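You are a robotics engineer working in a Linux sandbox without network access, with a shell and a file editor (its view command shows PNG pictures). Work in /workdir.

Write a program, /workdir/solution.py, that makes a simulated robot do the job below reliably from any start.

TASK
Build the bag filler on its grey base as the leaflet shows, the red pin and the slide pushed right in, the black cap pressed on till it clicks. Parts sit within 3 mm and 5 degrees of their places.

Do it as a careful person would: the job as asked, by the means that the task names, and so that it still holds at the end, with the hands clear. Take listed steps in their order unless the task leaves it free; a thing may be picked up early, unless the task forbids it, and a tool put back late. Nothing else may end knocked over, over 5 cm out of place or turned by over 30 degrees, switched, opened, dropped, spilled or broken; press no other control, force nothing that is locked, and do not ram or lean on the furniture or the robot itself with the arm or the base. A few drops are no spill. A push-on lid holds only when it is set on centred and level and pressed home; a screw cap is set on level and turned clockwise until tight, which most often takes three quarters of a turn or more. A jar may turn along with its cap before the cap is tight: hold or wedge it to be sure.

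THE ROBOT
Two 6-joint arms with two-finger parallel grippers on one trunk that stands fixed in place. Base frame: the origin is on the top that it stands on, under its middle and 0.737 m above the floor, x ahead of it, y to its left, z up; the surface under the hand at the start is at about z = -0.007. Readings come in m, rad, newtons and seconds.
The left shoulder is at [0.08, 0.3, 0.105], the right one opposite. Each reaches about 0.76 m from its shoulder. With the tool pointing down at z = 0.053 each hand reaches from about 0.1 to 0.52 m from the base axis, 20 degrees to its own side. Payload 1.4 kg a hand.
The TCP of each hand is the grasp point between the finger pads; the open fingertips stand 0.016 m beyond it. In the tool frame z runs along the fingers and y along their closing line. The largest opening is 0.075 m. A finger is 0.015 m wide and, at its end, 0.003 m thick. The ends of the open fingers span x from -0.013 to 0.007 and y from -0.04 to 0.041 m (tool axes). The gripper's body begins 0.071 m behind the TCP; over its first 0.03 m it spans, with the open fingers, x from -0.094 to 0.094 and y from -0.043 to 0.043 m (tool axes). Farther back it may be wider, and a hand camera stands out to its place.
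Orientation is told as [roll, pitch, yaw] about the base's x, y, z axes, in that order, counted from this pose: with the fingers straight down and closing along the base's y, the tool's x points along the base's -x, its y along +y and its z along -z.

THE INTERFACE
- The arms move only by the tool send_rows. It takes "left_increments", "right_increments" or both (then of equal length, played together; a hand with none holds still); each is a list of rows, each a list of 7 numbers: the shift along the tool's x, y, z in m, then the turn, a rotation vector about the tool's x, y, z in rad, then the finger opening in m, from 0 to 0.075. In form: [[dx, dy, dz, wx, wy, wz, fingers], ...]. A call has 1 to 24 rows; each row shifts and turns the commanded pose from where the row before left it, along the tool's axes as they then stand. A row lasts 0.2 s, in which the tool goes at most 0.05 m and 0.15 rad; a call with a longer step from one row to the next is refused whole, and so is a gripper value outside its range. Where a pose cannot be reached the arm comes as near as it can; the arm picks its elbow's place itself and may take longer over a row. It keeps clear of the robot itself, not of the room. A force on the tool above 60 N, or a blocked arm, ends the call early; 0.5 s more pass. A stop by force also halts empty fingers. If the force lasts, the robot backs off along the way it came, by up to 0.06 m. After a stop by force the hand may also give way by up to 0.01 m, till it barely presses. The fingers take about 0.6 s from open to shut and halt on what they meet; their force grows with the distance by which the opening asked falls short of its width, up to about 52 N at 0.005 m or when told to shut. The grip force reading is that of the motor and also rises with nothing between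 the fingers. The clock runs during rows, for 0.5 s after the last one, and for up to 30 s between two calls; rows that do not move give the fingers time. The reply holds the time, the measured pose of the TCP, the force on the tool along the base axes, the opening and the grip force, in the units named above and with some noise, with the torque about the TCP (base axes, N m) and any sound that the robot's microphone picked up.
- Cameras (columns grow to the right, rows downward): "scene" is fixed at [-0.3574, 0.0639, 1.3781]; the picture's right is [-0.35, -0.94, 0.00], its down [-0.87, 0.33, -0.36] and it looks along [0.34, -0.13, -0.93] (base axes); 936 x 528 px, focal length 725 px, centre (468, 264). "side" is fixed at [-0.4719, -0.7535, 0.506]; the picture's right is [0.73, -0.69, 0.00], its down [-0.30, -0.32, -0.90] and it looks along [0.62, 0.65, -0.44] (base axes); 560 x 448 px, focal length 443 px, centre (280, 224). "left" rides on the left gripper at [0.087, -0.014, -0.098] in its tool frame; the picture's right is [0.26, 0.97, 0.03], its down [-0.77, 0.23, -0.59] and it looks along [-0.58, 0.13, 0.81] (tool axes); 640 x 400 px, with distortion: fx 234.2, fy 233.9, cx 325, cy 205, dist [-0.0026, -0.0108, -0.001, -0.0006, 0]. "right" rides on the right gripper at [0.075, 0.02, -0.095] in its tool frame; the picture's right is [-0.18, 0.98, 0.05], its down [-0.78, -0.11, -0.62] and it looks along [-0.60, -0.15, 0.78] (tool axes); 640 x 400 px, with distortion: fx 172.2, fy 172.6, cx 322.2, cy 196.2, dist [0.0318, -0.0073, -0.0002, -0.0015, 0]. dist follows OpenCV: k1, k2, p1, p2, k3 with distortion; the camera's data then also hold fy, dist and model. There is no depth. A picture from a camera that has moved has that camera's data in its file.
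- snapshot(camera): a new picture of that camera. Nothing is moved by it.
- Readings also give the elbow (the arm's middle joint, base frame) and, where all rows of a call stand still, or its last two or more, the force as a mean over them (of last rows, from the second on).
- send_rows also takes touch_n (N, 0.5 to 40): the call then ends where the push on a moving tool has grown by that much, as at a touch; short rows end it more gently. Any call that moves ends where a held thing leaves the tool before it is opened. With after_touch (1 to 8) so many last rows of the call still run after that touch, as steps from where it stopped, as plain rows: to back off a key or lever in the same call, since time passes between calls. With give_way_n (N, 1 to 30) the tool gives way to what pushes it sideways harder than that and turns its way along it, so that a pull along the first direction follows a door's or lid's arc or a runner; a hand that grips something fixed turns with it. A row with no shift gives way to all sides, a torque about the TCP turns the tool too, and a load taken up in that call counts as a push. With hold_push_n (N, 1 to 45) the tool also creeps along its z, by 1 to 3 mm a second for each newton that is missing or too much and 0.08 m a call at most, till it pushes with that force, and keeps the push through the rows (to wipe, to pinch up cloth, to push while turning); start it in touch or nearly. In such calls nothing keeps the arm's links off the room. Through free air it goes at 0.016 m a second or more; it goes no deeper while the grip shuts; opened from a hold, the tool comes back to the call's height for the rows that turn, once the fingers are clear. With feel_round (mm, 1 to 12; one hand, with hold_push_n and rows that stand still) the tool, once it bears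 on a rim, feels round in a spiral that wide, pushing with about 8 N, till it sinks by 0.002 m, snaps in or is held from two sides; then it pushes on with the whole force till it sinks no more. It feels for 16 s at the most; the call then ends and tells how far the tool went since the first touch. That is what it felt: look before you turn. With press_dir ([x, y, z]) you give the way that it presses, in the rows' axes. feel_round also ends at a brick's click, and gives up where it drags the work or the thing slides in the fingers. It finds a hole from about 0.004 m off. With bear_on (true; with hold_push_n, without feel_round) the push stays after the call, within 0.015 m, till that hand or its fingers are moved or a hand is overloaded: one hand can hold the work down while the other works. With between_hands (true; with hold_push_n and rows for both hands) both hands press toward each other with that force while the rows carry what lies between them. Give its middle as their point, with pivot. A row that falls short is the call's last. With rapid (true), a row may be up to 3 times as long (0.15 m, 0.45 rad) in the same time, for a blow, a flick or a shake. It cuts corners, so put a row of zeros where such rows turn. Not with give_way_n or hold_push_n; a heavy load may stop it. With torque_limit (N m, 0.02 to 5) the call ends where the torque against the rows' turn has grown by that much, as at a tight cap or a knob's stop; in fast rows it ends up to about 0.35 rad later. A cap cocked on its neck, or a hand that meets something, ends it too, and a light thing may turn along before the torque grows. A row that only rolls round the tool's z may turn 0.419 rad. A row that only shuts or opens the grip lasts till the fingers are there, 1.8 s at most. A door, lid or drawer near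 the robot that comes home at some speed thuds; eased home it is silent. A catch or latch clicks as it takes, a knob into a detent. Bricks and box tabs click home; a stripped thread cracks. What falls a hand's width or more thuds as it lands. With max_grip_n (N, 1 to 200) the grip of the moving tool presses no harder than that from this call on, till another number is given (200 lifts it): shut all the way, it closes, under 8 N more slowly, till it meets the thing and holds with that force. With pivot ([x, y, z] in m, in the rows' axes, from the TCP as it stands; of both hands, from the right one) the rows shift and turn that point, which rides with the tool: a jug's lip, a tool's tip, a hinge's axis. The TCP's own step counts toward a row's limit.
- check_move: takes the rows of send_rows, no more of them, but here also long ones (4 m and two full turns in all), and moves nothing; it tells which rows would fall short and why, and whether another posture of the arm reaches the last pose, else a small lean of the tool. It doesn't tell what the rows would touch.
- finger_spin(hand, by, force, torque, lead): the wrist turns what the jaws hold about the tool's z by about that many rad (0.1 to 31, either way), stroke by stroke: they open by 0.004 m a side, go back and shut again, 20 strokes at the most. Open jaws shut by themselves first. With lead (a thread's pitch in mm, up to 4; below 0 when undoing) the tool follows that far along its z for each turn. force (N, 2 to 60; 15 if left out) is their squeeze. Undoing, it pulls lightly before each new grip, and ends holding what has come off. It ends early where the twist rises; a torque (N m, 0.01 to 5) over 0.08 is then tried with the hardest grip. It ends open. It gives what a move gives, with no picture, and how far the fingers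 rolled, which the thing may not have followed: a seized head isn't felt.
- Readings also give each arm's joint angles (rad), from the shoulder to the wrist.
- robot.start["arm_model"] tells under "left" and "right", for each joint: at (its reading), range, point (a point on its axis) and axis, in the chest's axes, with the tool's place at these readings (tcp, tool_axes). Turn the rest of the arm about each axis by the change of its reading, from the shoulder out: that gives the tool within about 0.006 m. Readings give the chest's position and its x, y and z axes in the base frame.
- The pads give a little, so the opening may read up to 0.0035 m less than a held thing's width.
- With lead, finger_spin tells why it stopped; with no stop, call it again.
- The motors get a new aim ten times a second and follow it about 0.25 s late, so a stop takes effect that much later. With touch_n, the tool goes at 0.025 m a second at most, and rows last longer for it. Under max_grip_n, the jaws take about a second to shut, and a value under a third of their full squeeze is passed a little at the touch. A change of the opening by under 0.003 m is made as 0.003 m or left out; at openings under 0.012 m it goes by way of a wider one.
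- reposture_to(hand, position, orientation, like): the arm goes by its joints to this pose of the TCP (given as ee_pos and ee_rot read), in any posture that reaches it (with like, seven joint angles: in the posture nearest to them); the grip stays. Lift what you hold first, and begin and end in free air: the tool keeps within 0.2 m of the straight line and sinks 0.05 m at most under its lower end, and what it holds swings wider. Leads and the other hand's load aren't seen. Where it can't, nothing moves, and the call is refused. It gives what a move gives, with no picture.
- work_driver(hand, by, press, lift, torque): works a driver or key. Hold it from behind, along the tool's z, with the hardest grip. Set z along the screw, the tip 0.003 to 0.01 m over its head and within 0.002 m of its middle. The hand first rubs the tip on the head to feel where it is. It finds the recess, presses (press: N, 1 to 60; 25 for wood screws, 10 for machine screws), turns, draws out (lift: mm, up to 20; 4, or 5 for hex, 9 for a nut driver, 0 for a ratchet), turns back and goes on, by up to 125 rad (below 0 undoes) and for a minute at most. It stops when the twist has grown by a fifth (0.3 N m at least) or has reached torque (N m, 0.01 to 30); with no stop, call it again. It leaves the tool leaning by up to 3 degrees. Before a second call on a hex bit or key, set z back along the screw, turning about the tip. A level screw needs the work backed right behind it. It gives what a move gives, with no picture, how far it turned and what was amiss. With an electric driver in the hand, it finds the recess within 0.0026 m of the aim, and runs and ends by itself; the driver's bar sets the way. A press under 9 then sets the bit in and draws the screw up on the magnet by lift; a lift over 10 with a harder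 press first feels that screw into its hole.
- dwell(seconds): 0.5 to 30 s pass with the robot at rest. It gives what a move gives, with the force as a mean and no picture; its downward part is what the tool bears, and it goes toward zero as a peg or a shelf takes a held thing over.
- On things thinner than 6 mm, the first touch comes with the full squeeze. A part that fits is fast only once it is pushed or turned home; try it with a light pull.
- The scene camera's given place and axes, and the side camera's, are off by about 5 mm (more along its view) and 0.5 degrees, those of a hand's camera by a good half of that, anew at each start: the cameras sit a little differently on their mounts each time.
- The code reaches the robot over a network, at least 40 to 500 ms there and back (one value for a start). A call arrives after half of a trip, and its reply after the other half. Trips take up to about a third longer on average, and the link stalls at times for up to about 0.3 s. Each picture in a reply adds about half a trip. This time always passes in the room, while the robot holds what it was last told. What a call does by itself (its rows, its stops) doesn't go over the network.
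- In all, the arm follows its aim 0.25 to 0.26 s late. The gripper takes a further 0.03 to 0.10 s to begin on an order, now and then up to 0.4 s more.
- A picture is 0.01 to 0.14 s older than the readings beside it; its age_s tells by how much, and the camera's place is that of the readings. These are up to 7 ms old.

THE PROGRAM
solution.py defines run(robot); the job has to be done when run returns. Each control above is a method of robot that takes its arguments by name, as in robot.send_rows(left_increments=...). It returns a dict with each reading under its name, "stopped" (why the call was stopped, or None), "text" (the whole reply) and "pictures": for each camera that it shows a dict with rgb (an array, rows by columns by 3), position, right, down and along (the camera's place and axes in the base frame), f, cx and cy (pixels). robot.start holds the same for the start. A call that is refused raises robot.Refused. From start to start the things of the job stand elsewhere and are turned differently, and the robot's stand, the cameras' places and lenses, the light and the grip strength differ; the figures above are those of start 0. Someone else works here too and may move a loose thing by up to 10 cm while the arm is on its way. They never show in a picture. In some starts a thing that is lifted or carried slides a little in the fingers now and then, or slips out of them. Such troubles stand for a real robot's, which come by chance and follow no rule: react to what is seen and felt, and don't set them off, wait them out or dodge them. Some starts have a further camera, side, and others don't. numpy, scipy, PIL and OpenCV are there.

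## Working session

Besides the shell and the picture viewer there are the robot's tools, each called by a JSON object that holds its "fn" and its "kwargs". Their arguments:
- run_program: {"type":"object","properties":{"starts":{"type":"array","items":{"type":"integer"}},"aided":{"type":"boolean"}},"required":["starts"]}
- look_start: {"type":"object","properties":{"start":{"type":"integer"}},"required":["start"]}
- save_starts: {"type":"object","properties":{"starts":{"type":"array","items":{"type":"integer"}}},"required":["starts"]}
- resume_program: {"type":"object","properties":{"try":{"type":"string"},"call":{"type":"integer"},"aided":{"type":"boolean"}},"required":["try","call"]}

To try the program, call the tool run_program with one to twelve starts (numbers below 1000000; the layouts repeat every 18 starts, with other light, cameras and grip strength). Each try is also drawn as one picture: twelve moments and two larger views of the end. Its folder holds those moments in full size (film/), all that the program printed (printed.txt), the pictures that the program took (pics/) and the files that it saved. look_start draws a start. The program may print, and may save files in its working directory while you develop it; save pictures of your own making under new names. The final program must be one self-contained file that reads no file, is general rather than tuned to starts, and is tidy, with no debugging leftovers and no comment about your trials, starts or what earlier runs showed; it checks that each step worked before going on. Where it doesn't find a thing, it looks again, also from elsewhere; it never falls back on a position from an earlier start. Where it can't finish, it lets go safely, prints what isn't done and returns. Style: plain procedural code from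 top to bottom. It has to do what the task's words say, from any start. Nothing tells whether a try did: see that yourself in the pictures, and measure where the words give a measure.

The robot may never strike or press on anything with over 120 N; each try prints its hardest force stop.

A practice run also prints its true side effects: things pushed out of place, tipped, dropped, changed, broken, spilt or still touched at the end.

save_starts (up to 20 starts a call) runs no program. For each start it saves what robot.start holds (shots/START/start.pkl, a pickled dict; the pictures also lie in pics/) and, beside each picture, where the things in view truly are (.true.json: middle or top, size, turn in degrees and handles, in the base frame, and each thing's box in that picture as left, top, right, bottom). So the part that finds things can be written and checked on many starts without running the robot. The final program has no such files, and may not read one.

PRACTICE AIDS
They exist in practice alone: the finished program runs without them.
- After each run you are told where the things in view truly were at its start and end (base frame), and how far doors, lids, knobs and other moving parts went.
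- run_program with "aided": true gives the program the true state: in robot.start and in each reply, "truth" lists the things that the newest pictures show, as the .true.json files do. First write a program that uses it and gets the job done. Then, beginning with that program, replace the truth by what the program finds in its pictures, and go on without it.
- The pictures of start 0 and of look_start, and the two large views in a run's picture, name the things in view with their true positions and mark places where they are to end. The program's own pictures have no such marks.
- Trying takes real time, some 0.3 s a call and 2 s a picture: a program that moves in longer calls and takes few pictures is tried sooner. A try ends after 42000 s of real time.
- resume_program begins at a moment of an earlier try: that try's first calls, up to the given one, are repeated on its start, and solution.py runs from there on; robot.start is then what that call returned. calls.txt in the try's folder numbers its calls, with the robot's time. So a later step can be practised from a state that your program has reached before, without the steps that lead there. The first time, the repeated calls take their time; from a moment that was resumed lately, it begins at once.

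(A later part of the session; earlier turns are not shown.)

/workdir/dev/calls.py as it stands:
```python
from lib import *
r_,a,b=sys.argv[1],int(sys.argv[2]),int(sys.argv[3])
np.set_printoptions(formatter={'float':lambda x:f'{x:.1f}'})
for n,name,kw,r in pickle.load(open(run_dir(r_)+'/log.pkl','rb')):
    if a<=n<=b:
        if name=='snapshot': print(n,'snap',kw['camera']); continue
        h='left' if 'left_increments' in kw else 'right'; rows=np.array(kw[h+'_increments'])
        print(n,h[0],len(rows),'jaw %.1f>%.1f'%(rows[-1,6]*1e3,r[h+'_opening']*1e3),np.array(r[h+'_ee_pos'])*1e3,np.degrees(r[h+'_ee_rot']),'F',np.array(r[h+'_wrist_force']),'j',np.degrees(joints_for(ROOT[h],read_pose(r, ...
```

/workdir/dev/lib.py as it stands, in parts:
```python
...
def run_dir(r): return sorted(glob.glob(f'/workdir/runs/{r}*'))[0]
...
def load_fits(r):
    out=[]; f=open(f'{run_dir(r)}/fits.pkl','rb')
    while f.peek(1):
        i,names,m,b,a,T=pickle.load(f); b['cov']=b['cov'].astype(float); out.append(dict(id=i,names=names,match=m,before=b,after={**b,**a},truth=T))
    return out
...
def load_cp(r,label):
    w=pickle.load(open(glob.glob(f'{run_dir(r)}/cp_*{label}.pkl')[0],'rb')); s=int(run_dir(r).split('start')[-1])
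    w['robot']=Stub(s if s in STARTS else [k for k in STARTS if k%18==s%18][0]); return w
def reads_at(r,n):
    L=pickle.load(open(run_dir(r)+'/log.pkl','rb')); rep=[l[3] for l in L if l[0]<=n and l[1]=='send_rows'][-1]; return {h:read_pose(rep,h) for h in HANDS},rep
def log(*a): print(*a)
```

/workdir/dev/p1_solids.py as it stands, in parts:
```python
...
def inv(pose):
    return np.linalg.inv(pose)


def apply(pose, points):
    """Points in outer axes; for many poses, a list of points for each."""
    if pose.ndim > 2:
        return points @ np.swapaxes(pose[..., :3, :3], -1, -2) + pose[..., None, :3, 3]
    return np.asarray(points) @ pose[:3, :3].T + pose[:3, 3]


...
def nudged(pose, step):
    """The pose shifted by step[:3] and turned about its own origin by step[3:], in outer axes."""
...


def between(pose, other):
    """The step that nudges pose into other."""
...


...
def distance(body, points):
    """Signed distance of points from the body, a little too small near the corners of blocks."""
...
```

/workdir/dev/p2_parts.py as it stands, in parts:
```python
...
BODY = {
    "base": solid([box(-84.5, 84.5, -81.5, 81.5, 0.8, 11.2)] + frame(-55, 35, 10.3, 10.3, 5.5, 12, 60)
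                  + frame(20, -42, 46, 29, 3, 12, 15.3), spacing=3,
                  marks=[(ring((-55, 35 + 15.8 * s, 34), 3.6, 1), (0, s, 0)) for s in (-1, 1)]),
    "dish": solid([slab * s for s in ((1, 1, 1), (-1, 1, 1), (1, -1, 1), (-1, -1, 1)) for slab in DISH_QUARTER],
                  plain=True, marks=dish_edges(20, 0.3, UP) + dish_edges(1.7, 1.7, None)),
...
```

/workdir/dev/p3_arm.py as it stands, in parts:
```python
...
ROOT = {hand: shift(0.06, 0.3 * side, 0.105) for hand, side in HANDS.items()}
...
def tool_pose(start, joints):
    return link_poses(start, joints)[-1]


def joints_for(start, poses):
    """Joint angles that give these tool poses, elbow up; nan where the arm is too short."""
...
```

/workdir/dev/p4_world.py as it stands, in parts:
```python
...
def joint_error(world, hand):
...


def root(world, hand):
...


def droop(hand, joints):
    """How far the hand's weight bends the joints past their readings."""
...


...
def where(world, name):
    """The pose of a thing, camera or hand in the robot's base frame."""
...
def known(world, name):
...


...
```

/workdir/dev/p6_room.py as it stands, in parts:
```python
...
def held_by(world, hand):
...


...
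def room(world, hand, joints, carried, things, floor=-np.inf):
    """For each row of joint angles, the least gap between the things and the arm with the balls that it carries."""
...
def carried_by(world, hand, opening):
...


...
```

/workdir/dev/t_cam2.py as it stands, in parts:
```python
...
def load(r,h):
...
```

View /workdir/v/a.png

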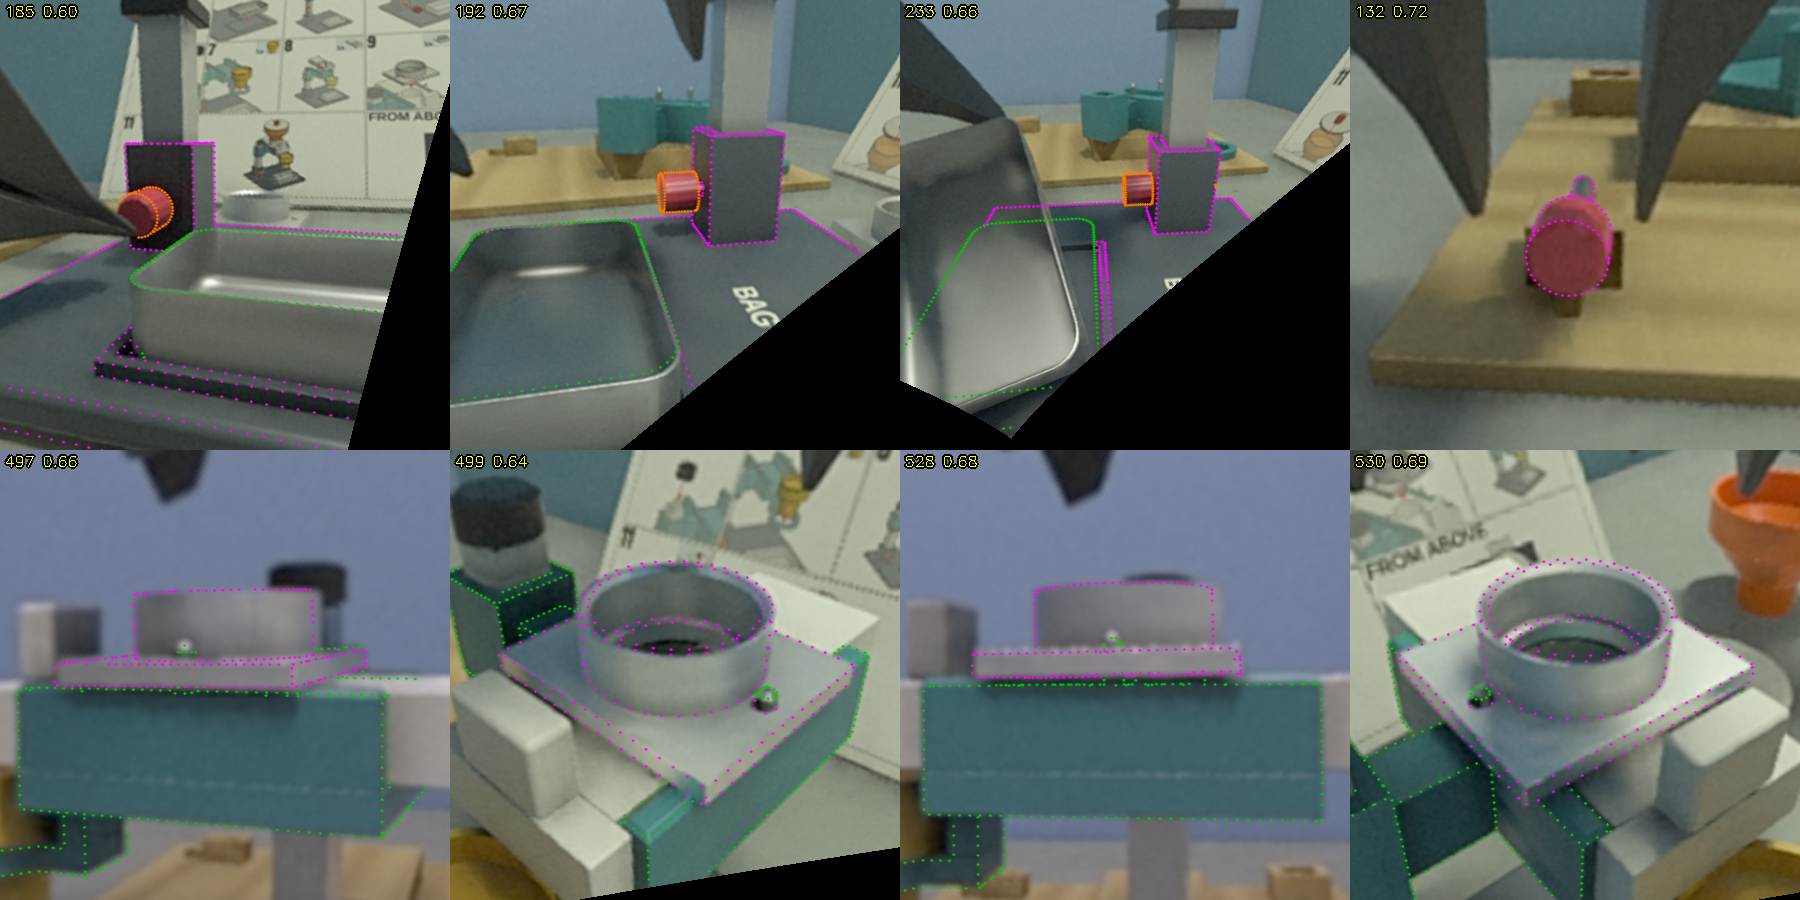

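```bash
cd /workdir/dev; cat > path.py <<'EOF'
from lib import *
r,cp=sys.argv[1:3]; L=pickle.load(open(run_dir(r)+'/log.pkl','rb')); F=load_fits(r); w0=load_cp(r,cp)
np.set_printoptions(formatter={'float':lambda x:f'{x:.0f}'})
for n in map(int,sys.argv[3:]):
    w={**w0,**[f for f in F if f['id'] and f['id']<n][-1]['after']}; w['read'],_=reads_at(r,n-1); kw=L[n-1][2]; h='left' if 'left_increments' in kw else 'right'
    P=[w['read'][h]]
    for row in kw[h+'_increments']: P.append(P[-1]@nudged(np.eye(4),np.array(row[:6])))
    q=joints_for(ROOT[h],np.array(P)); q=q+droop(h,q)+joint_error(w,h); c=carried_by(w,h,kw[h+'_increments'][-1][6]); T=tool_pose(root(w,h),q)
    print(n,h,'end miss',between(P[-1],reads_at(r,n)[0][h])*U); print('   z',T[:,2,3]*1e3); print('   away',np.linalg.norm(T[:,:3,3]-T[0,:3,3],axis=1)*1e3)
    for k in BODY:
        if known(w,k) and k!=held_by(w,h):
            g=room(w,h,q,c,[(BODY[k],where(w,k))])
            if g.min()<.02: i=g.argmin(); d=distance(BODY[k],apply(inv(where(w,k))@T[i],c[:,:3]))-c[:,3]; print('  ',k,g*1e3,'ball',c[d.argmin()]*1e3)
EOF
export OMP_NUM_THREADS=1 OPENBLAS_NUM_THREADS=1; python3 path.py 023_start4 pin 191 232; python3 calls.py 023_start7 131 143 | cut -c1-100; sed -n '/^\[131\]/,/^\[143\]/p' ../runs/023_start7/log.txt | cut -c1-150; cat > t.py <<'EOF'
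from lib import *
for n,name,kw,rep in pickle.load(open(run_dir('023_start4')+'/log.pkl','rb')):
    if name=='snapshot' and 495<n<570:
        ts=rep['truth']['things'] if isinstance(rep['truth'],dict) else rep['truth']; print(n,[(t['centre'][2],t['tilt']) for t in ts if t['name'] in('slide cover',)],end=' ')
EOF
python3 t.py
```

```text
191 left end miss [-1 -1 -3 -0 1 -0]
   z [32 35 43 43 40 37 36 36 36 38 43 51 62 62 62 67 77]
   away [0 20 45 45 51 55 60 63 63 62 61 62 64 64 61 63 69]
   base [-5 -5 3 3 -0 -2 -2 -0 -0 2 4 13 20 20 19 25 33] ball [-1 45 -5 0]
   dish [23 10 7 7 4 0 -1 -1 -1 -0 -0 0 7 7 8 15 25] ball [7 38 11 0]
   column [35 14 2 2 -2 -2 -3 -4 -4 -4 -3 0 5 5 16 23 26] ball [-68 -63 -60 0]
   pin [32 24 7 7 9 14 19 26 26 27 26 24 24 24 41 50 50] ball [-10 38 11 0]
   board [18 28 43 43 45 49 50 50 50 50 50 50 50 50 50 50 50] ball [-37 64 -62 0]
232 left end miss [9 13 16 3 -4 2]
   z [32 35 40 46 46 46 47 49 52 52 49 50 50 55 65 80]
   away [0 19 41 65 65 64 63 62 60 60 63 65 65 65 67 74]
   base [-5 -5 -1 2 2 2 3 6 10 10 8 12 12 22 28 38] ball [7 38 16 0]
   dish [25 12 5 -0 -0 0 0 -0 -1 -1 -1 6 6 10 17 27] ball [-3 38 16 0]
   column [35 23 14 10 10 7 7 5 4 4 7 9 9 22 31 30] ball [-37 -38 -24 0]
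   pin [33 28 20 21 21 22 22 22 21 21 31 40 40 50 50 50] ball [-10 38 11 0]
   spout [18 41 50 50 50 50 50 50 50 50 50 50 50 50 50 50] ball [49 -12 -124 11]
131 snap right
132 l 11 jaw 0.0>17.1 [250.2 320.2 37.1] [-62.1 -15.6 24.5] F [-0.8 -1.3 -0.6] j [ 48  11  46  60 -6
133 l 9 jaw 0.0>17.1 [250.8 321.0 36.0] [-62.5 -15.0 24.6] F [0.7 0.1 -1.2] j [ 48  12  46  60 -60  
134 l 10 jaw 0.0>17.1 [258.0 321.2 35.5] [-61.6 -15.5 24.2] F [1.2 1.9 0.2] j [ 46  12  45  58 -60  
135 l 12 jaw 0.0>17.1 [279.5 315.0 34.8] [-62.1 -13.7 23.8] F [-3.6 3.5 0.8] j [ 41  13  43  53 -61 
136 l 12 jaw 0.0>17.1 [280.8 315.8 35.2] [-62.1 -14.4 23.7] F [-0.4 2.3 -1.6] j [ 41  13  43  52 -61
137 l 12 jaw 0.0>17.1 [282.1 315.9 35.0] [-61.3 -15.4 23.3] F [-6.6 -1.6 1.1] j [ 41  12  43  51 -61
138 l 12 jaw 0.0>17.1 [287.1 316.4 35.0] [-62.1 -16.5 23.6] F [-6.3 1.6 -0.7] j [ 40  13  43  50 -62
139 l 6 jaw 0.0>17.1 [286.4 316.2 33.9] [-61.8 -16.4 23.5] F [-0.2 -0.5 -1.1] j [ 40  13  43  50 -62
140 l 2 jaw 0.0>17.1 [286.3 315.8 33.9] [-61.7 -16.2 23.4] F [-0.5 3.0 0.2] j [ 40  13  43  50 -62  
141 l 1 jaw 31.0>30.9 [286.2 315.2 34.6] [-61.9 -15.9 23.6] F [-0.6 2.3 1.1] j [ 40  13  43  50 -62 
142 l 11 jaw 31.0>30.9 [266.4 349.2 55.1] [-61.7 -15.9 23.7] F [0.0 -1.9 0.0] j [ 49  15  36  69 -58
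143 snap left
[131]  see r131 base++ 69 68 70 moved [-0.5 -0.1 -0.1 -0.1 0.0 -0.0] err [-1.7 2.6 -3.0] yaw -0.0 tilt 0.5/0
[131]  see r131,l129 pin 58/56 64/56 63/59 58/40 moved [-0.7 0.9 0.1 -0.6 3.8 -7.4] err [1.5 -2.3 -6.3] yaw -11.6 tilt 94.7/87
[133]  hover [0.1 -42.7 -0.1 -0.0 -0.4 -0.1]
[134]  touch [-0.7 -35.7 -0.8 -0.0 0.6 -0.2]
[135]  push  [3.9 -14.1 -1.5 -1.5 -0.5 -0.6] [-3.6, 3.5, 0.8]
[136]  push  [3.0 -12.8 -1.1 -0.9 -0.2 -0.7] [-0.4, 2.3, -1.6]
[137]  push  [2.8 -11.5 -1.5 -0.3 1.0 -0.9] [-6.6, -1.6, 1.1]
[138]  push  [2.0 -6.5 -1.4 1.0 0.8 -0.8] [-6.3, 1.6, -0.7]
[139]  relax [2.2 -7.2 -2.6 0.8 1.0 -0.8]
[144]  see l143 base++ 69 69 69 moved [0.9 0.9 -0.1 0.0 0.0 0.2] err [-5.8 2.6 -3.0] yaw -0.8 tilt 0.5/0
[144]  see r144 base++ 67 63 68 moved [0.3 0.4 0.0 -0.0 0.0 0.1] err [-5.5 3.0 -3.0] yaw -0.7 tilt 0.5/0
[144]  see l143,r144 pin 66/52 75/44 66/41 moved [-4.7 1.0 -0.2 -0.2 -2.6 1.7] err [-1.8 2.1 -3.2] yaw 0.9 tilt 87.1/95
[144] let go True [2.3 -12.4 -2.9 3.3 1.0 0.5] 6.208607019468511
[144] let go True [2.3 -12.4 -2.9 3.3 1.0 0.5] 6.208607019468511
[148]  see l148 base++ 68 68 70 moved [0.1 0.1 0.0 0.0 0.0 -0.0] err [-5.4 3.0 -3.0] yaw -0.7 tilt 0.5/0
[148]  see l148 pin 60 moved [-0.0 -0.0 -0.0 -0.1 0.1 0.4] err [-1.7 2.3 -3.3] yaw 1.3 tilt 87.2/95
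[149]  press left 0.9802779745097745 [-0.3 -0.6 0.8] [-17.1 -1.5 -2.9 0.2 -0.2 -0.1]
[150]     0 [0.8 0.8 0.7 0.4 -0.2 -0.2] [0.6, 2.0, -2.6]
[151]     2.0 [2.1 2.2 0.7 0.4 -0.4 -0.2] [-1.5, 2.4, 0.1]
[155]  see r155 base++ 65 65 65 moved [1.3 -0.4 -0.0 -0.0 0.0 0.6] err [-4.1 2.6 -3.0] yaw -0.1 tilt 0.5/0
[155]  see r155 pin 66 67 68 moved [0.0 0.6 -0.8 -0.1 -1.6 0.8] err [-2.3 3.6 -3.0] yaw 4.7 tilt 88.9/93
[155] pressed [-0.6 0.0 -0.8 1.6 -0.0 0.8] 0.4484811947848149
[155] == checkpoint head 541s
[158]  see l158 head 74 75 moved [-0.2 0.0 0.1 0.0 -0.1 -0.0] err [-3.3 4.5 -4.3] yaw 0.5 tilt 2.9/3
[158] head left cost 1.5 spots 0 [25.2 -0.0 64.6] [-0.0 0.4 -0.9] [-1.0 -0.0 0.0]
[162]  see l162 head 75 76 moved [0.0 -0.1 0.2 0.1 0.0 0.0] err [-3.3 4.3 -4.2] yaw 0.5 tilt 2.8/3
[164]  see l164 head 74 74 moved [-0.0 -0.0 0.1 0.0 0.0 0.0] err [-3.3 4.2 -4.1] yaw 0.5 tilt 2.8/3
[169]  see l169 head 71 71 70 27 moved [0.1 -0.1 0.5 0.1 0.0 0.1] err [-0.6 3.5 -2.6] yaw 0.4 tilt 2.4/3
[171]  see l171 head 72 73 73 25 moved [0.1 -0.1 -0.0 -0.0 0.1 -0.0] err [-1.5 2.3 -1.3] yaw -0.1 tilt 7.6/8
[175]  see l175 base+++ 73 74 74 moved [1.1 -0.2 0.0 -0.0 0.0 -0.2] err [-3.0 2.3 -2.9] yaw -0.4 tilt 0.6/0
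[177]  see r177 base+++ 69 70 70 moved [0.2 -0.4 0.0 -0.0 0.0 0.1] err [-2.8 2.0 -2.9] yaw -0.2 tilt 0.6/0
[177]  see r177,l175 head 72/73 72/72 72/73 36/23 moved [-0.3 0.3 -0.0 -0.0 0.2 0.2] err [-1.7 2.6 -3.1] yaw -0.4 tilt 0.2/1
[179]  hover [-0.8 0.6 55.6 -4.3 -4.2 -0.0]
[180]  touch [-1.0 3.7 53.0 -3.0 -4.0 -0.2]
[181]  drag  [3.4 -3.5 51.4 -4.5 -4.4 -0.0]
[182]  erect [1.2 -1.4 47.2 0.2 0.1 -0.1]
[183]  push  [-0.1 0.5 17.8 0.2 0.1 -0.3] [3.3, 0.9, -2.8]
[184]  push  [0.7 0.2 1.4 0.5 -0.1 -0.1] [2.3, 0.5, -0.3]
[185]  push  [0.8 -0.3 1.1 0.3 -0.2 -0.0] [1.8, 1.2, 3.0]
[186]  push  [0.0 -0.9 0.3 -0.2 -0.3 0.0] [1.1, -0.4, 8.2]
[187]  relax [-0.2 0.7 1.3 0.2 -0.2 -0.2]
[192]  see l191 base+++ 71 72 72 moved [0.2 -1.4 0.0 0.0 0.0 -0.2] err [-2.8 0.4 -2.8] yaw -0.3 tilt 0.6/0
[192]  see r192 base+++ 73 72 73 moved [0.2 0.6 -0.0 -0.0 0.0 0.1] err [-2.6 1.1 -2.8] yaw -0.2 tilt 0.6/0
[192]  see l191,r192 head 74/66 75/66 75/67 moved [0.5 -1.3 0.6 0.6 0.2 -0.1] err [-0.8 1.9 -3.0] yaw -0.3 tilt 0.5/1
[192] let go True [-0.4 0.3 0.6 -0.2 0.4 0.1] 0.1848423632029303
[192] let go True [-0.4 0.3 0.6 -0.2 0.4 0.1] 0.1848423632029303
[192] == checkpoint cap 648s
[195]  see l195 cap 83 83 moved [0.0 -0.0 -0.0 0.0 0.0 -0.0] err [-4.4 1.6 -3.4] yaw 1.0 tilt 0.1/0
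[195] cap left cost 1.7 spots 0 [4.9 0.0 19.0] [0.4 0.0 -0.9] [0.0 1.0 0.0]
[199]  see l199 cap 71 69 moved [0.1 0.1 -0.0 -0.1 0.0 -0.0] err [-4.3 1.7 -3.5] yaw 16.0 tilt 0.2/0
[201]  see l201 cap 69 67 moved [-0.0 0.1 -0.0 -0.1 0.0 0.1] err [-4.3 1.8 -3.5] yaw 16.1 tilt 0.3/0
[206]  see l206 cap 70 70 70 38 moved [-0.2 0.2 -0.4 -1.0 -0.1 -0.0] err [-3.9 2.7 -2.9] yaw 16.0 tilt 1.1/0
[208]  see l208 cap 74 75 74 37 moved [0.9 0.1 -0.5 0.1 0.7 -0.0] err [1.4 2.7 -3.9] yaw 15.1 tilt 6.9/9
[211]  see l211 base++++ 70 70 70 moved [-0.0 -0.3 0.0 0.0 0.0 0.1] err [-2.4 0.6 -2.7] yaw -0.1 tilt 0.6/0
[213]  see r213 base++++ 67 66 66 moved [-0.3 0.3 0.1 -0.0 -0.0 -0.2] err [-2.7 0.9 -2.6] yaw -0.3 tilt 0.6/0
[213]  see r213,l211 cap 62/68 64/56 36/75 50/48 moved [-2.1 -0.2 2.2 -0.8 -0.4 -0.0] err [-0.4 3.5 -2.9] yaw 15.7 tilt 1.1/2
[215]  hover [-2.7 2.2 13.7 -4.3 -4.1 -0.0]
[216]  touch [-2.0 4.8 10.2 -3.3 -4.0 0.2]
[217]  drag  [-0.9 3.0 10.2 -3.4 -3.9 0.2]
[218]  erect [0.5 -1.7 5.0 -0.1 0.5 0.3]
[219]  push  [0.5 0.8 3.4 1.0 0.4 0.4] [1.2, 0.3, 4.4]
[220]  push  [0.3 0.7 3.3 1.2 0.2 0.5] [-0.9, 0.2, 2.7]
[221]  push  [0.3 0.4 2.9 1.0 0.1 0.3] [1.4, 0.9, 7.7]
[222]  push  [0.3 -0.3 2.3 0.8 0.0 0.4] [0.0, 0.1, 12.5]
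[223]  relax [0.2 0.5 3.7 1.1 0.1 0.3]
[228]  see l227 base++++ 72 73 73 moved [0.4 -0.6 0.0 0.0 0.0 0.0] err [-2.0 0.2 -2.6] yaw -0.3 tilt 0.6/0
[228]  see r228 base++++ 70 69 70 moved [-0.6 0.2 0.1 -0.0 -0.0 -0.1] err [-2.7 0.5 -2.5] yaw -0.4 tilt 0.6/0
[228]  see l227,r228 cap 70/66 71/65 70/66 moved [0.1 -0.2 -1.0 -0.6 2.5 0.0] err [-0.0 2.2 -3.6] yaw 15.8 tilt 1.7/1
[228] let go True [0.1 0.8 2.7 -1.2 -0.8 0.4] 1.3282950898514325
[228] let go True [0.1 0.8 2.7 -1.2 -0.8 0.4] 1.3282950898514325
[232]  see l232 base++++ 66 66 66 moved [-0.2 0.0 0.0 0.0 -0.0 -0.0] err [-2.7 0.5 -2.5] yaw -0.5 tilt 0.6/0
[232]  see l232 cap 71 moved [-0.2 0.0 -0.0 0.1 -0.1 0.0] err [-0.4 2.2 -3.7] yaw 15.8 tilt 1.7/1
[234]  press left 4.365735404507382 [0.2 0.0 1.0] [2.1 0.6 6.8 0.2 -0.3 -0.0]
[235]     0 [1.5 -0.5 3.2 0.1 -1.0 0.2] [1.4, 0.9, 3.3]
[236]     8.0 [1.1 -0.6 2.2 0.1 -0.9 0.2] [1.4, 0.8, 9.2]
[237]     16.0 [0.7 -0.3 1.3 0.1 -0.9 0.0] [0.3, 0.7, 16.5]
[238]     24.0 [-0.1 -0.4 -1.0 0.1 -0.2 0.2] [-0.1, 0.8, 23.1]
[239]     32.0 [0.8 -0.4 -4.1 0.0 0.4 0.0] [0.3, 0.3, 27.4]
[240]     36.0 [0.9 -0.8 -4.5 0.1 0.2 0.0] [0.3, -0.4, 31.8]
[241]     send_rows {} heard: snap
[241]     40.0 [0.7 -0.3 -5.7 0.1 0.9 -0.2] [1.1, 0.6, 34.8]
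[245]  see l245 base++++ 74 74 74 moved [-0.1 -0.1 0.0 -0.0 0.0 0.3] err [-2.9 0.4 -2.5] yaw -0.2 tilt 0.6/0
[245]  see l245 cap 65 65 65 moved [1.4 0.0 0.7 0.1 1.1 -0.0] err [-0.0 2.4 -4.5] yaw 15.6 tilt 1.4/1
[245] pressed [-0.1 1.3 0.8 -1.1 0.1 0.0] 0.5536944829945656
[245] == checkpoint spout 793s
[248]  see l248 spout 54 81 moved [-6.0 -7.4 2.3 -0.4 0.5 0.1] err [-3.2 3.2 -1.4] yaw -15.2 tilt 0.7/0
[248] spout left cost 0.6 spots 0 [12.7 0.0 52.2] [0.3 0.0 -1.0] [0.0 1.0 0.0]
[251]  see l251 spout 74 73 moved [0.5 0.0 0.1 -0.2 -0.0 -0.0] err [-2.7 3.3 -1.3] yaw 44.8 tilt 0.7/0
[253]  see l253 spout 75 75 moved [0.1 0.2 0.0 -0.0 -0.0 -0.0] err [-2.6 3.5 -1.3] yaw 44.8 tilt 0.7/0
[257]  see l257 spout 64 64 64 28 moved [1.0 -0.5 -0.3 -0.4 -0.5 -0.0] err [-1.0 3.5 -1.6] yaw 44.7 tilt 0.7/0
[259]  see l259 spout 66 66 66 31 moved [-0.8 0.0 0.2 0.2 0.5 -0.0] err [-1.9 3.8 -1.7] yaw 44.2 tilt 6.6/7
[262]  see l262 base+++++ 71 70 71 moved [0.4 1.0 0.0 0.0 0.0 -0.1] err [-2.3 1.4 -2.5] yaw -0.3 tilt 0.6/0
[264]  see r264 base+++++ 66 64 66 moved [0.0 -0.4 0.0 -0.0 -0.0 -0.1] err [-2.3 1.0 -2.5] yaw -0.4 tilt 0.6/0
[264]  see r264,l262 spout 69/70 69/70 68/70 45/26 moved [0.3 0.2 -0.5 0.2 -0.1 -0.0] err [-1.9 2.3 -1.9] yaw 44.4 tilt 0.5/0
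[266]  hover [1.6 1.7 38.8 2.1 -2.2 -0.3]
[267]  touch [1.0 0.4 28.8 2.4 -1.9 0.4]
[268]  drag  [-1.2 -1.8 25.7 2.0 -2.0 0.1]
[269]  erect [-1.6 -2.3 20.2 -0.3 0.4 0.1]
[270]  push  [-0.8 -1.9 0.3 0.4 0.1 -0.1] [0.8, -0.5, 3.2]
[271]  relax [-0.7 -2.2 0.4 0.3 0.1 -0.2]
[276]  see l275 base+++++ 66 65 66 moved [-1.0 0.9 0.0 -0.0 -0.0 -0.0] err [-3.3 1.9 -2.5] yaw -0.5 tilt 0.6/0
[276]  see r276 base+++++ 65 64 65 moved [-0.1 -0.7 0.1 -0.0 0.0 -0.2] err [-3.4 1.3 -2.4] yaw -0.7 tilt 0.6/0
[276]  see l275,r276 spout 79/68 79/66 79/67 moved [1.6 -0.4 -0.6 -0.1 -0.5 -0.1] err [-2.8 2.0 -1.8] yaw 43.7 tilt 0.4/1
[276] let go True [-0.5 -0.8 -0.2 0.7 0.0 -0.5] 0.4415027187666608
[276] let go True [-0.5 -0.8 -0.2 0.7 0.0 -0.5] 0.4415027187666608
[276] == checkpoint slide 876s
[279]  see r279 slide 65 67 moved [-0.3 0.3 0.2 -0.2 -0.2 -0.2] err [-0.6 -1.4 -2.8] yaw 0.2 tilt 0.5/0
[279] slide left cost 2.1 spots 0 [-33.2 -0.0 58.9] [-0.0 0.4 -0.9] [-1.0 -0.0 0.0]
[283]  see l283 slide 79 81 moved [-0.0 0.5 0.1 -0.3 -0.1 -0.2] err [-0.7 -0.9 -2.7] yaw 0.1 tilt 0.7/0
[285]  see l285 slide 74 76 moved [-0.0 0.2 0.1 -0.0 0.0 -0.0] err [-0.7 -0.7 -2.6] yaw 0.0 tilt 0.7/0
[290]  see l290 slide 74 75 74 30 moved [-0.6 0.5 0.7 0.0 0.4 0.0] err [0.7 0.1 -0.9] yaw 0.1 tilt 0.5/0
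[292]  see l292 slide 76 76 76 35 moved [-1.2 -0.2 0.4 -0.4 0.1 0.1] err [-0.3 3.7 -1.0] yaw 0.9 tilt 7.0/7
[295]  see l295 base++++++ 76 76 76 moved [0.2 0.2 0.0 -0.0 0.0 0.0] err [-2.8 1.4 -2.2] yaw -0.7 tilt 0.5/0
[298]  see r298 base++++++ 70 70 70 moved [-0.0 0.4 -0.1 0.0 -0.0 0.2] err [-2.8 1.8 -2.3] yaw -0.5 tilt 0.5/0
[298]  see r298,l295 slide 76/76 77/76 77/76 43/23 moved [0.2 -0.1 0.2 0.4 0.1 -0.3] err [-1.4 2.2 -1.8] yaw -0.4 tilt 1.0/1
[300]  hover [2.7 -4.5 26.9 0.0 -3.9 -0.1]
[301]  touch [1.4 -3.2 19.0 0.7 -4.0 0.4]
[302]  drag  [-1.2 -7.5 16.1 -0.5 -4.0 0.1]
[303]  erect [-0.3 -11.1 8.5 -1.2 0.6 -0.3]
[304]  push  [0.1 -4.6 1.3 0.8 -0.0 0.0] [1.3, -1.2, 3.4]
[305]  push  [-0.1 -4.9 0.8 0.6 0.1 0.0] [2.7, -1.0, 4.5]
[306]  relax [-0.1 -4.8 1.0 0.6 0.1 -0.0]
[311]  see l310 base++++++ 72 72 71 moved [0.9 -0.1 -0.0 -0.0 0.0 -0.0] err [-1.9 1.8 -2.3] yaw -0.5 tilt 0.5/0
[311]  see r311 base++++++ 69 69 69 moved [-0.0 0.2 -0.0 0.0 -0.0 0.1] err [-1.9 2.0 -2.3] yaw -0.4 tilt 0.5/0
[311]  see l310,r311 slide 79/77 79/77 78/77 moved [-1.0 0.4 -0.5 1.1 0.1 -0.0] err [-1.0 2.1 -1.7] yaw 0.5 tilt 1.6/1
[311] let go True [-0.6 -5.3 0.6 0.5 1.1 0.1] 2.1152323211595316
[311] let go True [-0.6 -5.3 0.6 0.5 1.1 0.1] 2.1152323211595316
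[315]  see l315 base++++++ 73 74 72 moved [-0.2 -0.2 -0.0 -0.0 0.0 0.1] err [-2.3 1.7 -2.4] yaw -0.3 tilt 0.5/0
[315]  see l315 slide 75 moved [0.3 -0.1 -0.1 -0.3 -0.2 -0.2] err [-0.8 1.9 -1.8] yaw 0.4 tilt 1.4/1
[317]  press left 0.7890700366561783 [-0.0 0.4 0.9] [-9.8 1.0 0.5 0.2 0.1 -0.1]
[318]     0 [0.1 0.3 1.1 -1.0 -0.8 0.0] [-1.5, -0.9, 2.4]
[319]     3.0 [0.8 -1.5 0.5 -0.7 -0.7 0.0] [-1.0, -1.0, 0.6]
[323]  see r323 base++++++ 64 64 64 moved [-0.3 -0.5 0.0 0.0 -0.0 0.4] err [-2.6 1.1 -2.4] yaw 0.1 tilt 0.5/0
[323]  see r323 slide 72 73 43 moved [-0.3 -0.4 0.5 1.0 -0.5 -1.1] err [-2.4 1.3 -1.9] yaw -1.2 tilt 1.5/1
[323] pressed [0.3 -0.3 0.5 0.5 1.0 -1.1] 0.3827975564381604
[323] == checkpoint cover 1012s
[326]  see r326 cover 71 74 moved [-0.1 0.2 0.0 -0.1 0.1 0.1] err [-1.5 -0.6 -2.9] yaw 0.1 tilt 0.2/0
[326] cover left cost 1.3 spots 0 [7.1 0.0 24.0] [-0.1 -0.4 -0.9] [0.9 -0.3 0.0]
[330]  see l330 cover 62 65 moved [0.1 0.4 0.1 -0.1 0.2 -0.1] err [-1.4 -0.3 -2.8] yaw -0.0 tilt 0.4/0
[332]  see l332 cover 60 59 moved [0.0 0.1 0.0 -0.1 0.1 0.0] err [-1.4 -0.1 -2.7] yaw -0.0 tilt 0.5/0
[337]  see l337 cover 60 60 56 24 moved [-0.1 0.4 0.9 -0.0 0.6 -0.8] err [-0.4 0.8 -0.9] yaw -0.7 tilt 1.1/0
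[339]  see l339 cover 65 65 63 31 moved [-0.3 0.0 0.3 0.3 -0.3 0.1] err [-1.6 4.1 -0.9] yaw 0.1 tilt 6.9/6
[342]  see l342 base+++++++ 68 68 68 moved [1.9 0.3 0.0 -0.0 0.0 -0.2] err [-0.4 1.6 -2.3] yaw -0.2 tilt 0.4/0
[344]  see r344 base+++++++ 70 70 70 moved [-0.0 0.4 0.0 -0.0 -0.0 0.0] err [-0.5 2.0 -2.3] yaw -0.2 tilt 0.4/0
[344]  see r344,l342 cover 58/61 61/41 62/20 62/21 moved [0.6 -0.2 -0.4 -0.4 -0.5 0.2] err [-0.2 2.7 -1.3] yaw -0.3 tilt 0.5/1
[347]  hover [0.7 -0.0 15.5 -0.0 -0.1 0.1]
[348]  touch [0.9 -0.5 8.9 0.4 -0.2 -0.1]
[349]  push  [0.6 -0.6 3.3 0.1 -0.1 -0.0] [1.4, -0.4, 2.1]
[350]  push  [0.8 -0.2 2.5 0.8 -0.0 -0.0] [1.7, 0.7, 5.9]
[351]  push  [0.7 -0.1 1.7 1.0 0.1 -0.1] [1.9, 0.8, 7.5]
[352]  push  [0.9 -0.0 1.1 0.8 0.2 -0.2] [1.2, 0.3, 12.0]
[353]  relax [0.8 0.2 2.1 1.0 0.2 -0.3]
[358]  see l357 base+++++++ 68 68 68 moved [0.4 -0.2 0.0 -0.0 0.0 -0.1] err [-0.1 1.7 -2.3] yaw -0.2 tilt 0.4/0
[358]  see r358 base+++++++ 73 73 73 moved [-0.1 0.2 0.0 -0.0 0.0 0.2] err [-0.2 1.9 -2.3] yaw -0.0 tilt 0.4/0
[358]  see l357,r358 cover 66/58 65/54 65/53 moved [-0.5 1.0 -0.1 0.9 0.3 0.5] err [-0.4 1.9 -1.2] yaw 0.1 tilt 1.7/1
[358] let go True [-0.2 0.1 2.4 0.8 1.1 0.4] 1.1819145168183842
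[360]  see l360 base+++++++ 72 72 72 moved [-0.2 0.4 0.0 -0.0 -0.0 -0.0] err [-0.5 2.3 -2.3] yaw -0.1 tilt 0.4/0
[360]  see l360 cover 66 67 67 moved [-0.7 0.0 0.5 -1.2 0.2 -0.6] err [-1.2 2.5 -0.7] yaw -0.4 tilt 0.7/1
[360] let go True [-0.2 -0.6 2.8 0.7 -0.1 -0.2] 1.4131139837369622
[362]  see r362 base+++++++ 73 73 73 moved [0.1 -0.3 0.0 0.0 -0.0 -0.1] err [-0.3 2.0 -2.3] yaw -0.2 tilt 0.4/0
[362]  see r362 cover 61 62 62 moved [-0.0 -0.9 -0.1 1.6 0.4 0.1] err [-1.1 0.9 -0.8] yaw -0.4 tilt 2.0/1
[362] cover left cost 1.1 spots 0 [7.1 -0.0 24.0] [0.1 0.4 -0.9] [-0.9 0.3 0.0]
[366]  see l366 cover 63 64 moved [-0.2 -0.0 0.1 -0.1 -0.2 0.1] err [-1.3 0.9 -0.7] yaw -0.3 tilt 1.9/1
[368]  see l368 cover 62 62 moved [-0.1 -0.2 0.1 -0.2 0.2 -0.1] err [-1.4 0.8 -0.6] yaw -0.4 tilt 1.6/1
[372]  see l372 cover 63 63 61 30 moved [0.1 -0.4 -0.0 -0.5 -1.5 0.1] err [-0.7 1.6 -1.2] yaw -0.1 tilt 1.9/2
[374]  see l374 base+++++++ 69 69 69 moved [0.2 -0.0 -0.0 -0.0 0.0 -0.0] err [-0.3 2.1 -2.3] yaw -0.2 tilt 0.4/0
[376]  see r376 base+++++++ 69 69 68 moved [0.0 -0.1 -0.0 0.0 0.0 -0.0] err [-0.3 2.0 -2.3] yaw -0.2 tilt 0.5/0
[376]  see r376,l374 cover 59/62 59/58 51/29 47/23 moved [0.9 -0.2 -0.7 0.2 -0.1 0.2] err [-0.3 1.7 -1.1] yaw 0.7 tilt 0.5/2
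[378]  hover [-0.3 -0.6 15.6 -0.2 0.0 -0.0]
[379]  touch [0.7 -0.1 7.8 0.3 -0.1 -0.1]
[380]  push  [0.7 0.3 3.0 0.7 0.2 -0.0] [0.1, -0.3, 3.8]
[381]  push  [0.1 0.5 2.3 1.3 0.1 -0.0] [-1.0, -1.4, 2.4]
[382]  push  [-0.1 0.6 2.0 1.0 0.1 -0.1] [-0.1, -0.2, 7.4]
[383]  push  [-0.4 0.4 1.1 0.9 0.4 -0.3] [1.0, -2.0, 12.4]
[384]  relax [0.1 0.4 2.1 1.1 0.5 -0.6]
[389]  see l388 base+++++++ 69 69 69 moved [0.4 -0.6 0.0 0.0 0.0 -0.1] err [0.1 1.4 -2.3] yaw -0.3 tilt 0.5/0
[389]  see r389 base+++++++ 71 71 71 moved [0.1 0.1 -0.0 0.0 0.0 0.1] err [0.2 1.5 -2.4] yaw -0.2 tilt 0.5/0
[389]  see l388,r389 cover 68/50 69/50 68/51 moved [-0.7 0.2 0.2 0.1 -0.4 -0.2] err [0.9 1.5 -1.2] yaw 0.0 tilt 1.8/1
[389] let go True [-0.2 0.2 2.3 1.7 0.6 -0.6] 1.14347055282619
[391]  see l391 base+++++++ 73 73 73 moved [-0.3 -0.1 -0.0 -0.0 -0.0 0.1] err [-0.2 1.5 -2.4] yaw -0.1 tilt 0.5/0
[391]  see l391 cover 67 67 66 moved [-0.9 0.8 0.7 -0.8 1.0 -0.6] err [-0.2 2.4 -0.6] yaw -0.5 tilt 0.6/1
[391] let go True [-1.0 -0.7 3.0 0.7 -0.3 -1.2] 1.4768385219234457
[393]  see r393 base+++++++ 70 70 70 moved [-0.1 -0.2 0.0 0.0 -0.0 -0.2] err [-0.3 1.3 -2.3] yaw -0.3 tilt 0.4/0
[393]  see r393 cover 60 60 60 moved [-0.6 -1.2 -0.3 1.5 -0.6 -1.1] err [-1.1 0.6 -0.8] yaw -1.8 tilt 2.0/1
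[393] cover left cost 1.0 spots 0 [7.1 -0.0 24.0] [0.1 0.4 -0.9] [-0.9 0.3 0.0]
[397]  see l397 cover 61 62 moved [-0.3 -0.1 0.1 -0.2 0.4 0.6] err [-1.3 0.6 -0.6] yaw -1.2 tilt 1.6/1
[399]  see l399 cover 61 56 moved [-0.1 -0.0 0.0 -0.1 0.2 0.1] err [-1.3 0.6 -0.6] yaw -1.1 tilt 1.4/1
[403]  see l403 cover 64 64 64 29 moved [-0.0 -0.5 -0.3 -0.5 -0.5 0.3] err [-0.8 1.1 -1.5] yaw -0.7 tilt 1.6/2
[405]  see l405 base+++++++ 69 69 69 moved [-0.1 0.2 0.0 -0.0 0.0 -0.0] err [-0.5 1.5 -2.3] yaw -0.3 tilt 0.4/0
[407]  see r407 base+++++++ 66 67 67 moved [-0.1 0.1 -0.0 -0.0 0.0 -0.1] err [-0.7 1.7 -2.3] yaw -0.3 tilt 0.5/0
[407]  see r407,l405 cover 56/62 58/61 58/23 59/20 moved [0.7 -0.3 -0.7 -0.2 0.1 -0.1] err [-0.0 1.8 -1.1] yaw -0.4 tilt 0.7/2
[409]  hover [0.0 -0.2 15.5 0.1 -0.1 0.1]
[410]  touch [0.7 -0.2 8.2 0.3 -0.1 0.1]
[411]  push  [0.7 -0.2 2.0 0.9 -0.2 0.1] [1.1, 0.5, 2.6]
[412]  push  [0.9 0.1 1.6 0.9 0.1 0.2] [2.1, -0.3, 5.8]
[413]  push  [0.5 -0.1 1.1 0.7 0.3 0.1] [1.6, 0.4, 6.5]
[414]  push  [0.3 -0.9 0.6 0.7 0.3 -0.1] [1.9, -0.4, 11.0]
[415]  relax [0.8 -0.5 1.4 1.2 0.2 -0.1]
[420]  see l419 base+++++++ 70 70 70 moved [0.3 -0.1 0.0 -0.0 0.0 -0.0] err [-0.4 1.5 -2.3] yaw -0.3 tilt 0.5/0
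[420]  see r420 base+++++++ 70 70 70 moved [-0.2 0.2 -0.0 -0.0 0.0 0.0] err [-0.6 1.8 -2.4] yaw -0.3 tilt 0.5/0
[420]  see l419,r420 cover 67/56 67/56 67/55 moved [-0.0 1.0 0.6 0.5 0.1 0.2] err [-0.4 1.8 -1.1] yaw -0.4 tilt 1.5/1
[420] let go True [-0.4 -0.4 2.4 1.1 0.7 0.1] 1.2022611566038224
[422]  see l422 base+++++++ 72 72 72 moved [0.0 -0.2 0.0 -0.0 0.0 -0.0] err [-0.6 1.6 -2.4] yaw -0.3 tilt 0.5/0
[422]  see l422 cover 63 65 65 moved [-0.6 -0.0 0.7 -0.9 0.7 -0.3] err [-0.9 1.8 -0.3] yaw -0.7 tilt 0.3/1
[422] let go True [-0.4 -0.9 3.1 0.4 -0.2 -0.1] 1.567235700554565
[424]  see r424 base+++++++ 71 71 72 moved [0.1 -0.3 -0.0 0.0 -0.0 -0.1] err [-0.5 1.3 -2.4] yaw -0.4 tilt 0.5/0
[424]  see r424 cover 58 56 58 moved [-0.3 -0.9 -0.5 1.3 0.3 0.6] err [-1.0 0.2 -0.9] yaw -0.2 tilt 1.6/1
[424] cover left cost 1.1 spots 0 [7.1 0.0 24.0] [-0.1 -0.4 -0.9] [0.9 -0.3 0.0]
[428]  see l428 cover 62 64 moved [-0.0 0.2 -0.0 -0.2 -0.3 -0.1] err [-1.1 0.5 -0.9] yaw -0.3 tilt 1.4/1
[430]  see l430 cover 62 63 moved [-0.1 -0.1 0.0 -0.2 0.1 -0.1] err [-1.2 0.4 -0.9] yaw -0.4 tilt 1.2/1
[434]  see l434 cover 63 63 63 32 moved [0.1 -0.5 -0.4 -0.6 -1.0 -0.1] err [-0.6 1.4 -1.4] yaw 0.5 tilt 1.3/1
[436]  see l436 base+++++++ 68 68 68 moved [-0.2 0.1 -0.0 -0.0 0.0 0.0] err [-0.8 1.5 -2.4] yaw -0.4 tilt 0.5/0
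[438]  see r438 base+++++++ 70 70 70 moved [0.0 0.1 -0.0 0.0 -0.0 -0.0] err [-0.8 1.5 -2.4] yaw -0.4 tilt 0.5/0
[438]  see r438,l436 cover 57/62 62/39 53/28 54/28 moved [0.9 -0.2 -0.4 -0.3 -0.5 -0.1] err [-0.1 2.0 -1.3] yaw 0.5 tilt 0.6/2
[439]  hover [-0.2 0.1 15.5 0.1 0.1 -0.1]
[440]  touch [0.2 0.6 7.8 0.2 0.1 -0.0]
[441]  push  [1.1 -0.3 2.9 0.5 -0.3 -0.1] [1.7, -0.2, 4.8]
[442]  push  [0.9 0.3 2.4 0.7 -0.1 -0.3] [1.6, -0.1, 4.7]
[443]  push  [0.6 0.5 1.4 1.0 0.0 -0.2] [0.5, -0.6, 7.4]
[444]  push  [1.3 -0.1 0.9 0.8 0.4 -0.3] [-0.1, -0.1, 10.3]
[445]  relax [1.7 0.2 1.9 1.2 0.5 -0.4]
[450]  see l449 base+++++++ 70 70 71 moved [1.2 -0.2 0.0 -0.0 0.0 0.1] err [0.4 1.3 -2.4] yaw -0.3 tilt 0.5/0
[450]  see r450 base+++++++ 73 73 73 moved [0.0 0.1 -0.0 -0.0 0.0 0.1] err [0.5 1.4 -2.4] yaw -0.3 tilt 0.5/0
[450]  see l449,r450 cover 65/57 64/56 65/55 moved [-0.2 0.7 -0.2 0.4 -0.2 0.0] err [1.1 1.7 -1.3] yaw 0.1 tilt 2.0/1
[450] let go True [1.1 0.3 2.2 1.5 0.9 -0.4] 1.1087445703878862
[452]  see l452 base+++++++ 71 70 68 moved [-0.5 -0.1 0.0 0.0 -0.0 0.1] err [-0.1 1.3 -2.4] yaw -0.2 tilt 0.5/0
[452]  see l452 cover 62 64 63 moved [0.4 0.0 -0.4 -2.8 -0.6 0.4] err [1.0 2.3 -1.7] yaw 0.5 tilt 2.4/1
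[452] let go True [1.1 0.8 1.8 2.2 -1.9 -0.1] 0.9147163077095994
[452] == checkpoint hopper 1449s
[455]  see r455 hopper 72 73 moved [-0.0 -0.0 -0.0 -0.0 0.0 0.0] err [0.9 0.9 -3.2] yaw 6.0 tilt 0.3/0
[455] hopper left cost 1.2 spots 0 [40.3 -46.6 72.5] [0.0 -0.5 -0.8] [1.0 0.0 0.0]
[459]  see l459 hopper 75 74 moved [-0.1 0.0 0.0 0.0 -0.0 0.0] err [0.9 0.7 -3.2] yaw -39.0 tilt 0.3/0
[461]  see l461 hopper 71 73 moved [-0.0 0.0 0.0 0.0 -0.0 -0.1] err [0.9 0.7 -3.1] yaw -39.1 tilt 0.3/0
[465]  see l465 hopper 74 74 74 33 moved [-0.5 0.3 0.5 0.1 0.1 -0.0] err [0.0 1.6 -2.1] yaw -39.4 tilt 0.6/0
[467]  see l467 hopper 71 71 71 34 moved [0.2 -0.4 0.1 -0.2 -0.1 -0.0] err [0.1 2.7 -2.8] yaw -39.6 tilt 9.4/10
[470]  see l470 base++++++++ 68 68 68 moved [-0.1 0.1 0.0 -0.0 -0.0 -0.0] err [-0.2 1.4 -2.4] yaw -0.2 tilt 0.5/0
[472]  see r472 base++++++++ 70 70 70 moved [-0.1 0.0 -0.1 0.0 -0.0 -0.1] err [-0.3 1.4 -2.5] yaw -0.3 tilt 0.5/0
[472]  see r472,l470 hopper 64/71 65/70 63/70 30/33 moved [0.1 -0.1 0.8 -0.3 -0.2 -0.1] err [0.6 1.9 -2.2] yaw -39.4 tilt 2.5/2
[474]  hover [1.8 0.8 22.7 2.1 -2.1 0.0]
[475]  touch [0.8 1.4 14.2 2.3 -2.1 -0.1]
[476]  drag  [-1.7 -3.1 9.3 1.2 -1.7 -0.0]
[477]  erect [-1.6 -3.9 1.8 -1.3 0.6 -0.2]
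[478]  push  [0.1 -1.3 0.7 0.3 0.2 0.1] [0.3, 0.6, 2.9]
[479]  relax [-0.3 -1.6 0.6 0.2 0.2 -0.1]
[484]  see l483 base++++++++ 70 70 70 moved [-1.1 -0.0 -0.0 0.0 -0.0 -0.2] err [-1.4 1.4 -2.4] yaw -0.5 tilt 0.5/0
[484]  see r484 base++++++++ 71 71 71 moved [-0.0 0.2 -0.0 0.0 0.0 0.1] err [-1.4 1.6 -2.5] yaw -0.4 tilt 0.5/0
[484]  see l483,r484 hopper 75/68 75/68 75/68 moved [0.8 -0.3 -0.7 1.2 1.7 0.1] err [-0.2 2.0 -3.1] yaw -40.1 tilt 0.9/1
[484] let go True [0.2 -0.4 0.1 -1.4 1.2 0.1] 0.4511819362050584
[484] let go True [0.2 -0.4 0.1 -1.4 1.2 0.1] 0.4511819362050584
[484] == checkpoint lid 1550s
[487]  see r487 lid 68 71 moved [-0.1 -0.2 0.1 -0.0 -0.0 -0.0] err [-0.5 2.7 -2.6] yaw 31.2 tilt 0.3/0
[487] lid left cost 2.1 spots 0 [14.1 0.0 24.9] [0.6 0.0 -0.8] [0.0 1.0 0.0]
[491]  see l491 lid 77 78 moved [0.0 -0.0 -0.0 -0.1 -0.1 -0.1] err [-0.5 2.9 -2.6] yaw 1.0 tilt 0.4/0
[493]  see l493 lid 72 72 moved [0.0 0.0 -0.0 -0.0 -0.0 -0.1] err [-0.5 2.9 -2.6] yaw 0.9 tilt 0.5/0
[497]  see l497 lid 61 62 51 17 moved [-0.5 0.1 0.4 0.1 0.2 0.0] err [-0.8 2.7 -1.7] yaw 1.0 tilt 0.4/1
[499]  see l499 lid 61 61 61 35 moved [0.3 -0.2 -0.1 -0.2 -0.3 -0.0] err [-0.4 3.0 -2.0] yaw 15.8 tilt 6.8/6
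[502]  see l502 base+++++++++ 65 65 65 moved [-0.1 0.0 -0.0 0.0 0.0 -0.0] err [-1.5 1.7 -2.4] yaw -0.3 tilt 0.5/0
[504]  see r504 base+++++++++ 69 69 69 moved [0.0 -0.4 0.0 -0.0 0.0 -0.0] err [-1.5 1.4 -2.4] yaw -0.3 tilt 0.5/0
[504]  see r504,l502 lid 61/62 61/61 49/31 49/31 moved [-0.3 0.1 -0.4 0.2 0.8 0.0] err [0.1 2.2 -1.8] yaw 16.4 tilt 1.0/1
[506]  hover [0.2 2.2 11.0 1.5 -1.2 -0.0]
[507]  touch [1.4 1.7 3.5 1.8 -1.3 0.0]
[508]  drag  [-2.2 -2.4 0.2 1.0 -0.6 0.6]
[509]  erect [-1.1 -0.6 -0.4 0.2 0.3 0.4]
[510]  push  [0.1 0.8 -0.2 0.3 0.2 0.1] [0.9, 0.6, 2.2]
[511]  relax [0.2 0.6 -0.3 0.1 0.4 0.1]
[516]  see l515 base+++++++++ 70 70 70 moved [0.1 -0.1 0.0 0.0 -0.0 -0.1] err [-1.5 1.4 -2.4] yaw -0.4 tilt 0.5/0
[516]  see r516 base+++++++++ 70 70 70 moved [-0.0 -0.2 -0.0 0.0 -0.0 0.0] err [-1.5 1.2 -2.4] yaw -0.4 tilt 0.5/0
[516]  see l515,r516 lid 68/68 68/67 62/56 moved [-0.1 -0.5 -0.2 0.0 -0.7 -0.0] err [-0.1 2.5 -1.5] yaw 15.9 tilt 1.2/1
[516] let go True [0.7 0.8 -0.0 0.9 0.3 -0.1] 0.29357000811694856
[516] let go True [0.7 0.8 -0.0 0.9 0.3 -0.1] 0.29357000811694856
[518]  see r518 base++++++++++ 70 70 70 moved [-0.3 0.2 -0.0 0.0 -0.0 0.0] err [-1.9 1.4 -2.4] yaw -0.3 tilt 0.5/0
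[518]  see r518 pin 56 60 58 moved [0.0 -0.0 -0.0 0.0 -0.0 0.0] err [0.2 2.2 -2.9] yaw 5.3 tilt 88.8/93
[518] still pin [-0.2 0.1 -1.4 1.6 -0.0 1.6] 0.560475108059213
[520]  see r520 base++++++++++ 69 69 69 moved [-0.2 0.2 -0.0 0.0 -0.0 0.0] err [-2.1 1.6 -2.5] yaw -0.3 tilt 0.5/0
[520]  see r520 slide 78 78 46 moved [0.0 0.0 0.0 -0.0 0.0 -0.0] err [-1.5 1.3 -1.9] yaw -0.6 tilt 1.4/1
[520] still slide [0.4 -0.3 0.3 0.8 0.7 -0.1] 0.25946490524653953
[522] == checkpoint end 1679s
[522] end 1679s 159 pics
496 [(0.154, 1)] 497 [(0.154, 1)] 499 [(0.154, 1)] 501 [(0.154, 1)] 505 [(0.154, 1)] 507 [(0.154, 1)] 511 [(0.185, 1)] 513 [(0.176, 1)] 515 [(0.176, 1)] 527 [(0.154, 1)] 528 [(0.154, 1)] 530 [(0.154, 1)] 532 [(0.154, 1)] 533 [(0.154, 1)] 535 [(0.154, 1)] 539 [(0.154, 1)] 541 [(0.154, 1)] 546 [(0.154, 1)] 548 [(0.154, 1)] 551 [(0.154, 1)] 553 [(0.154, 1)] 564 [(0.154, 1)] 565 [(0.154, 1)] 566 [(0.154, 1)] 568 [(0.154, 1)] 
```

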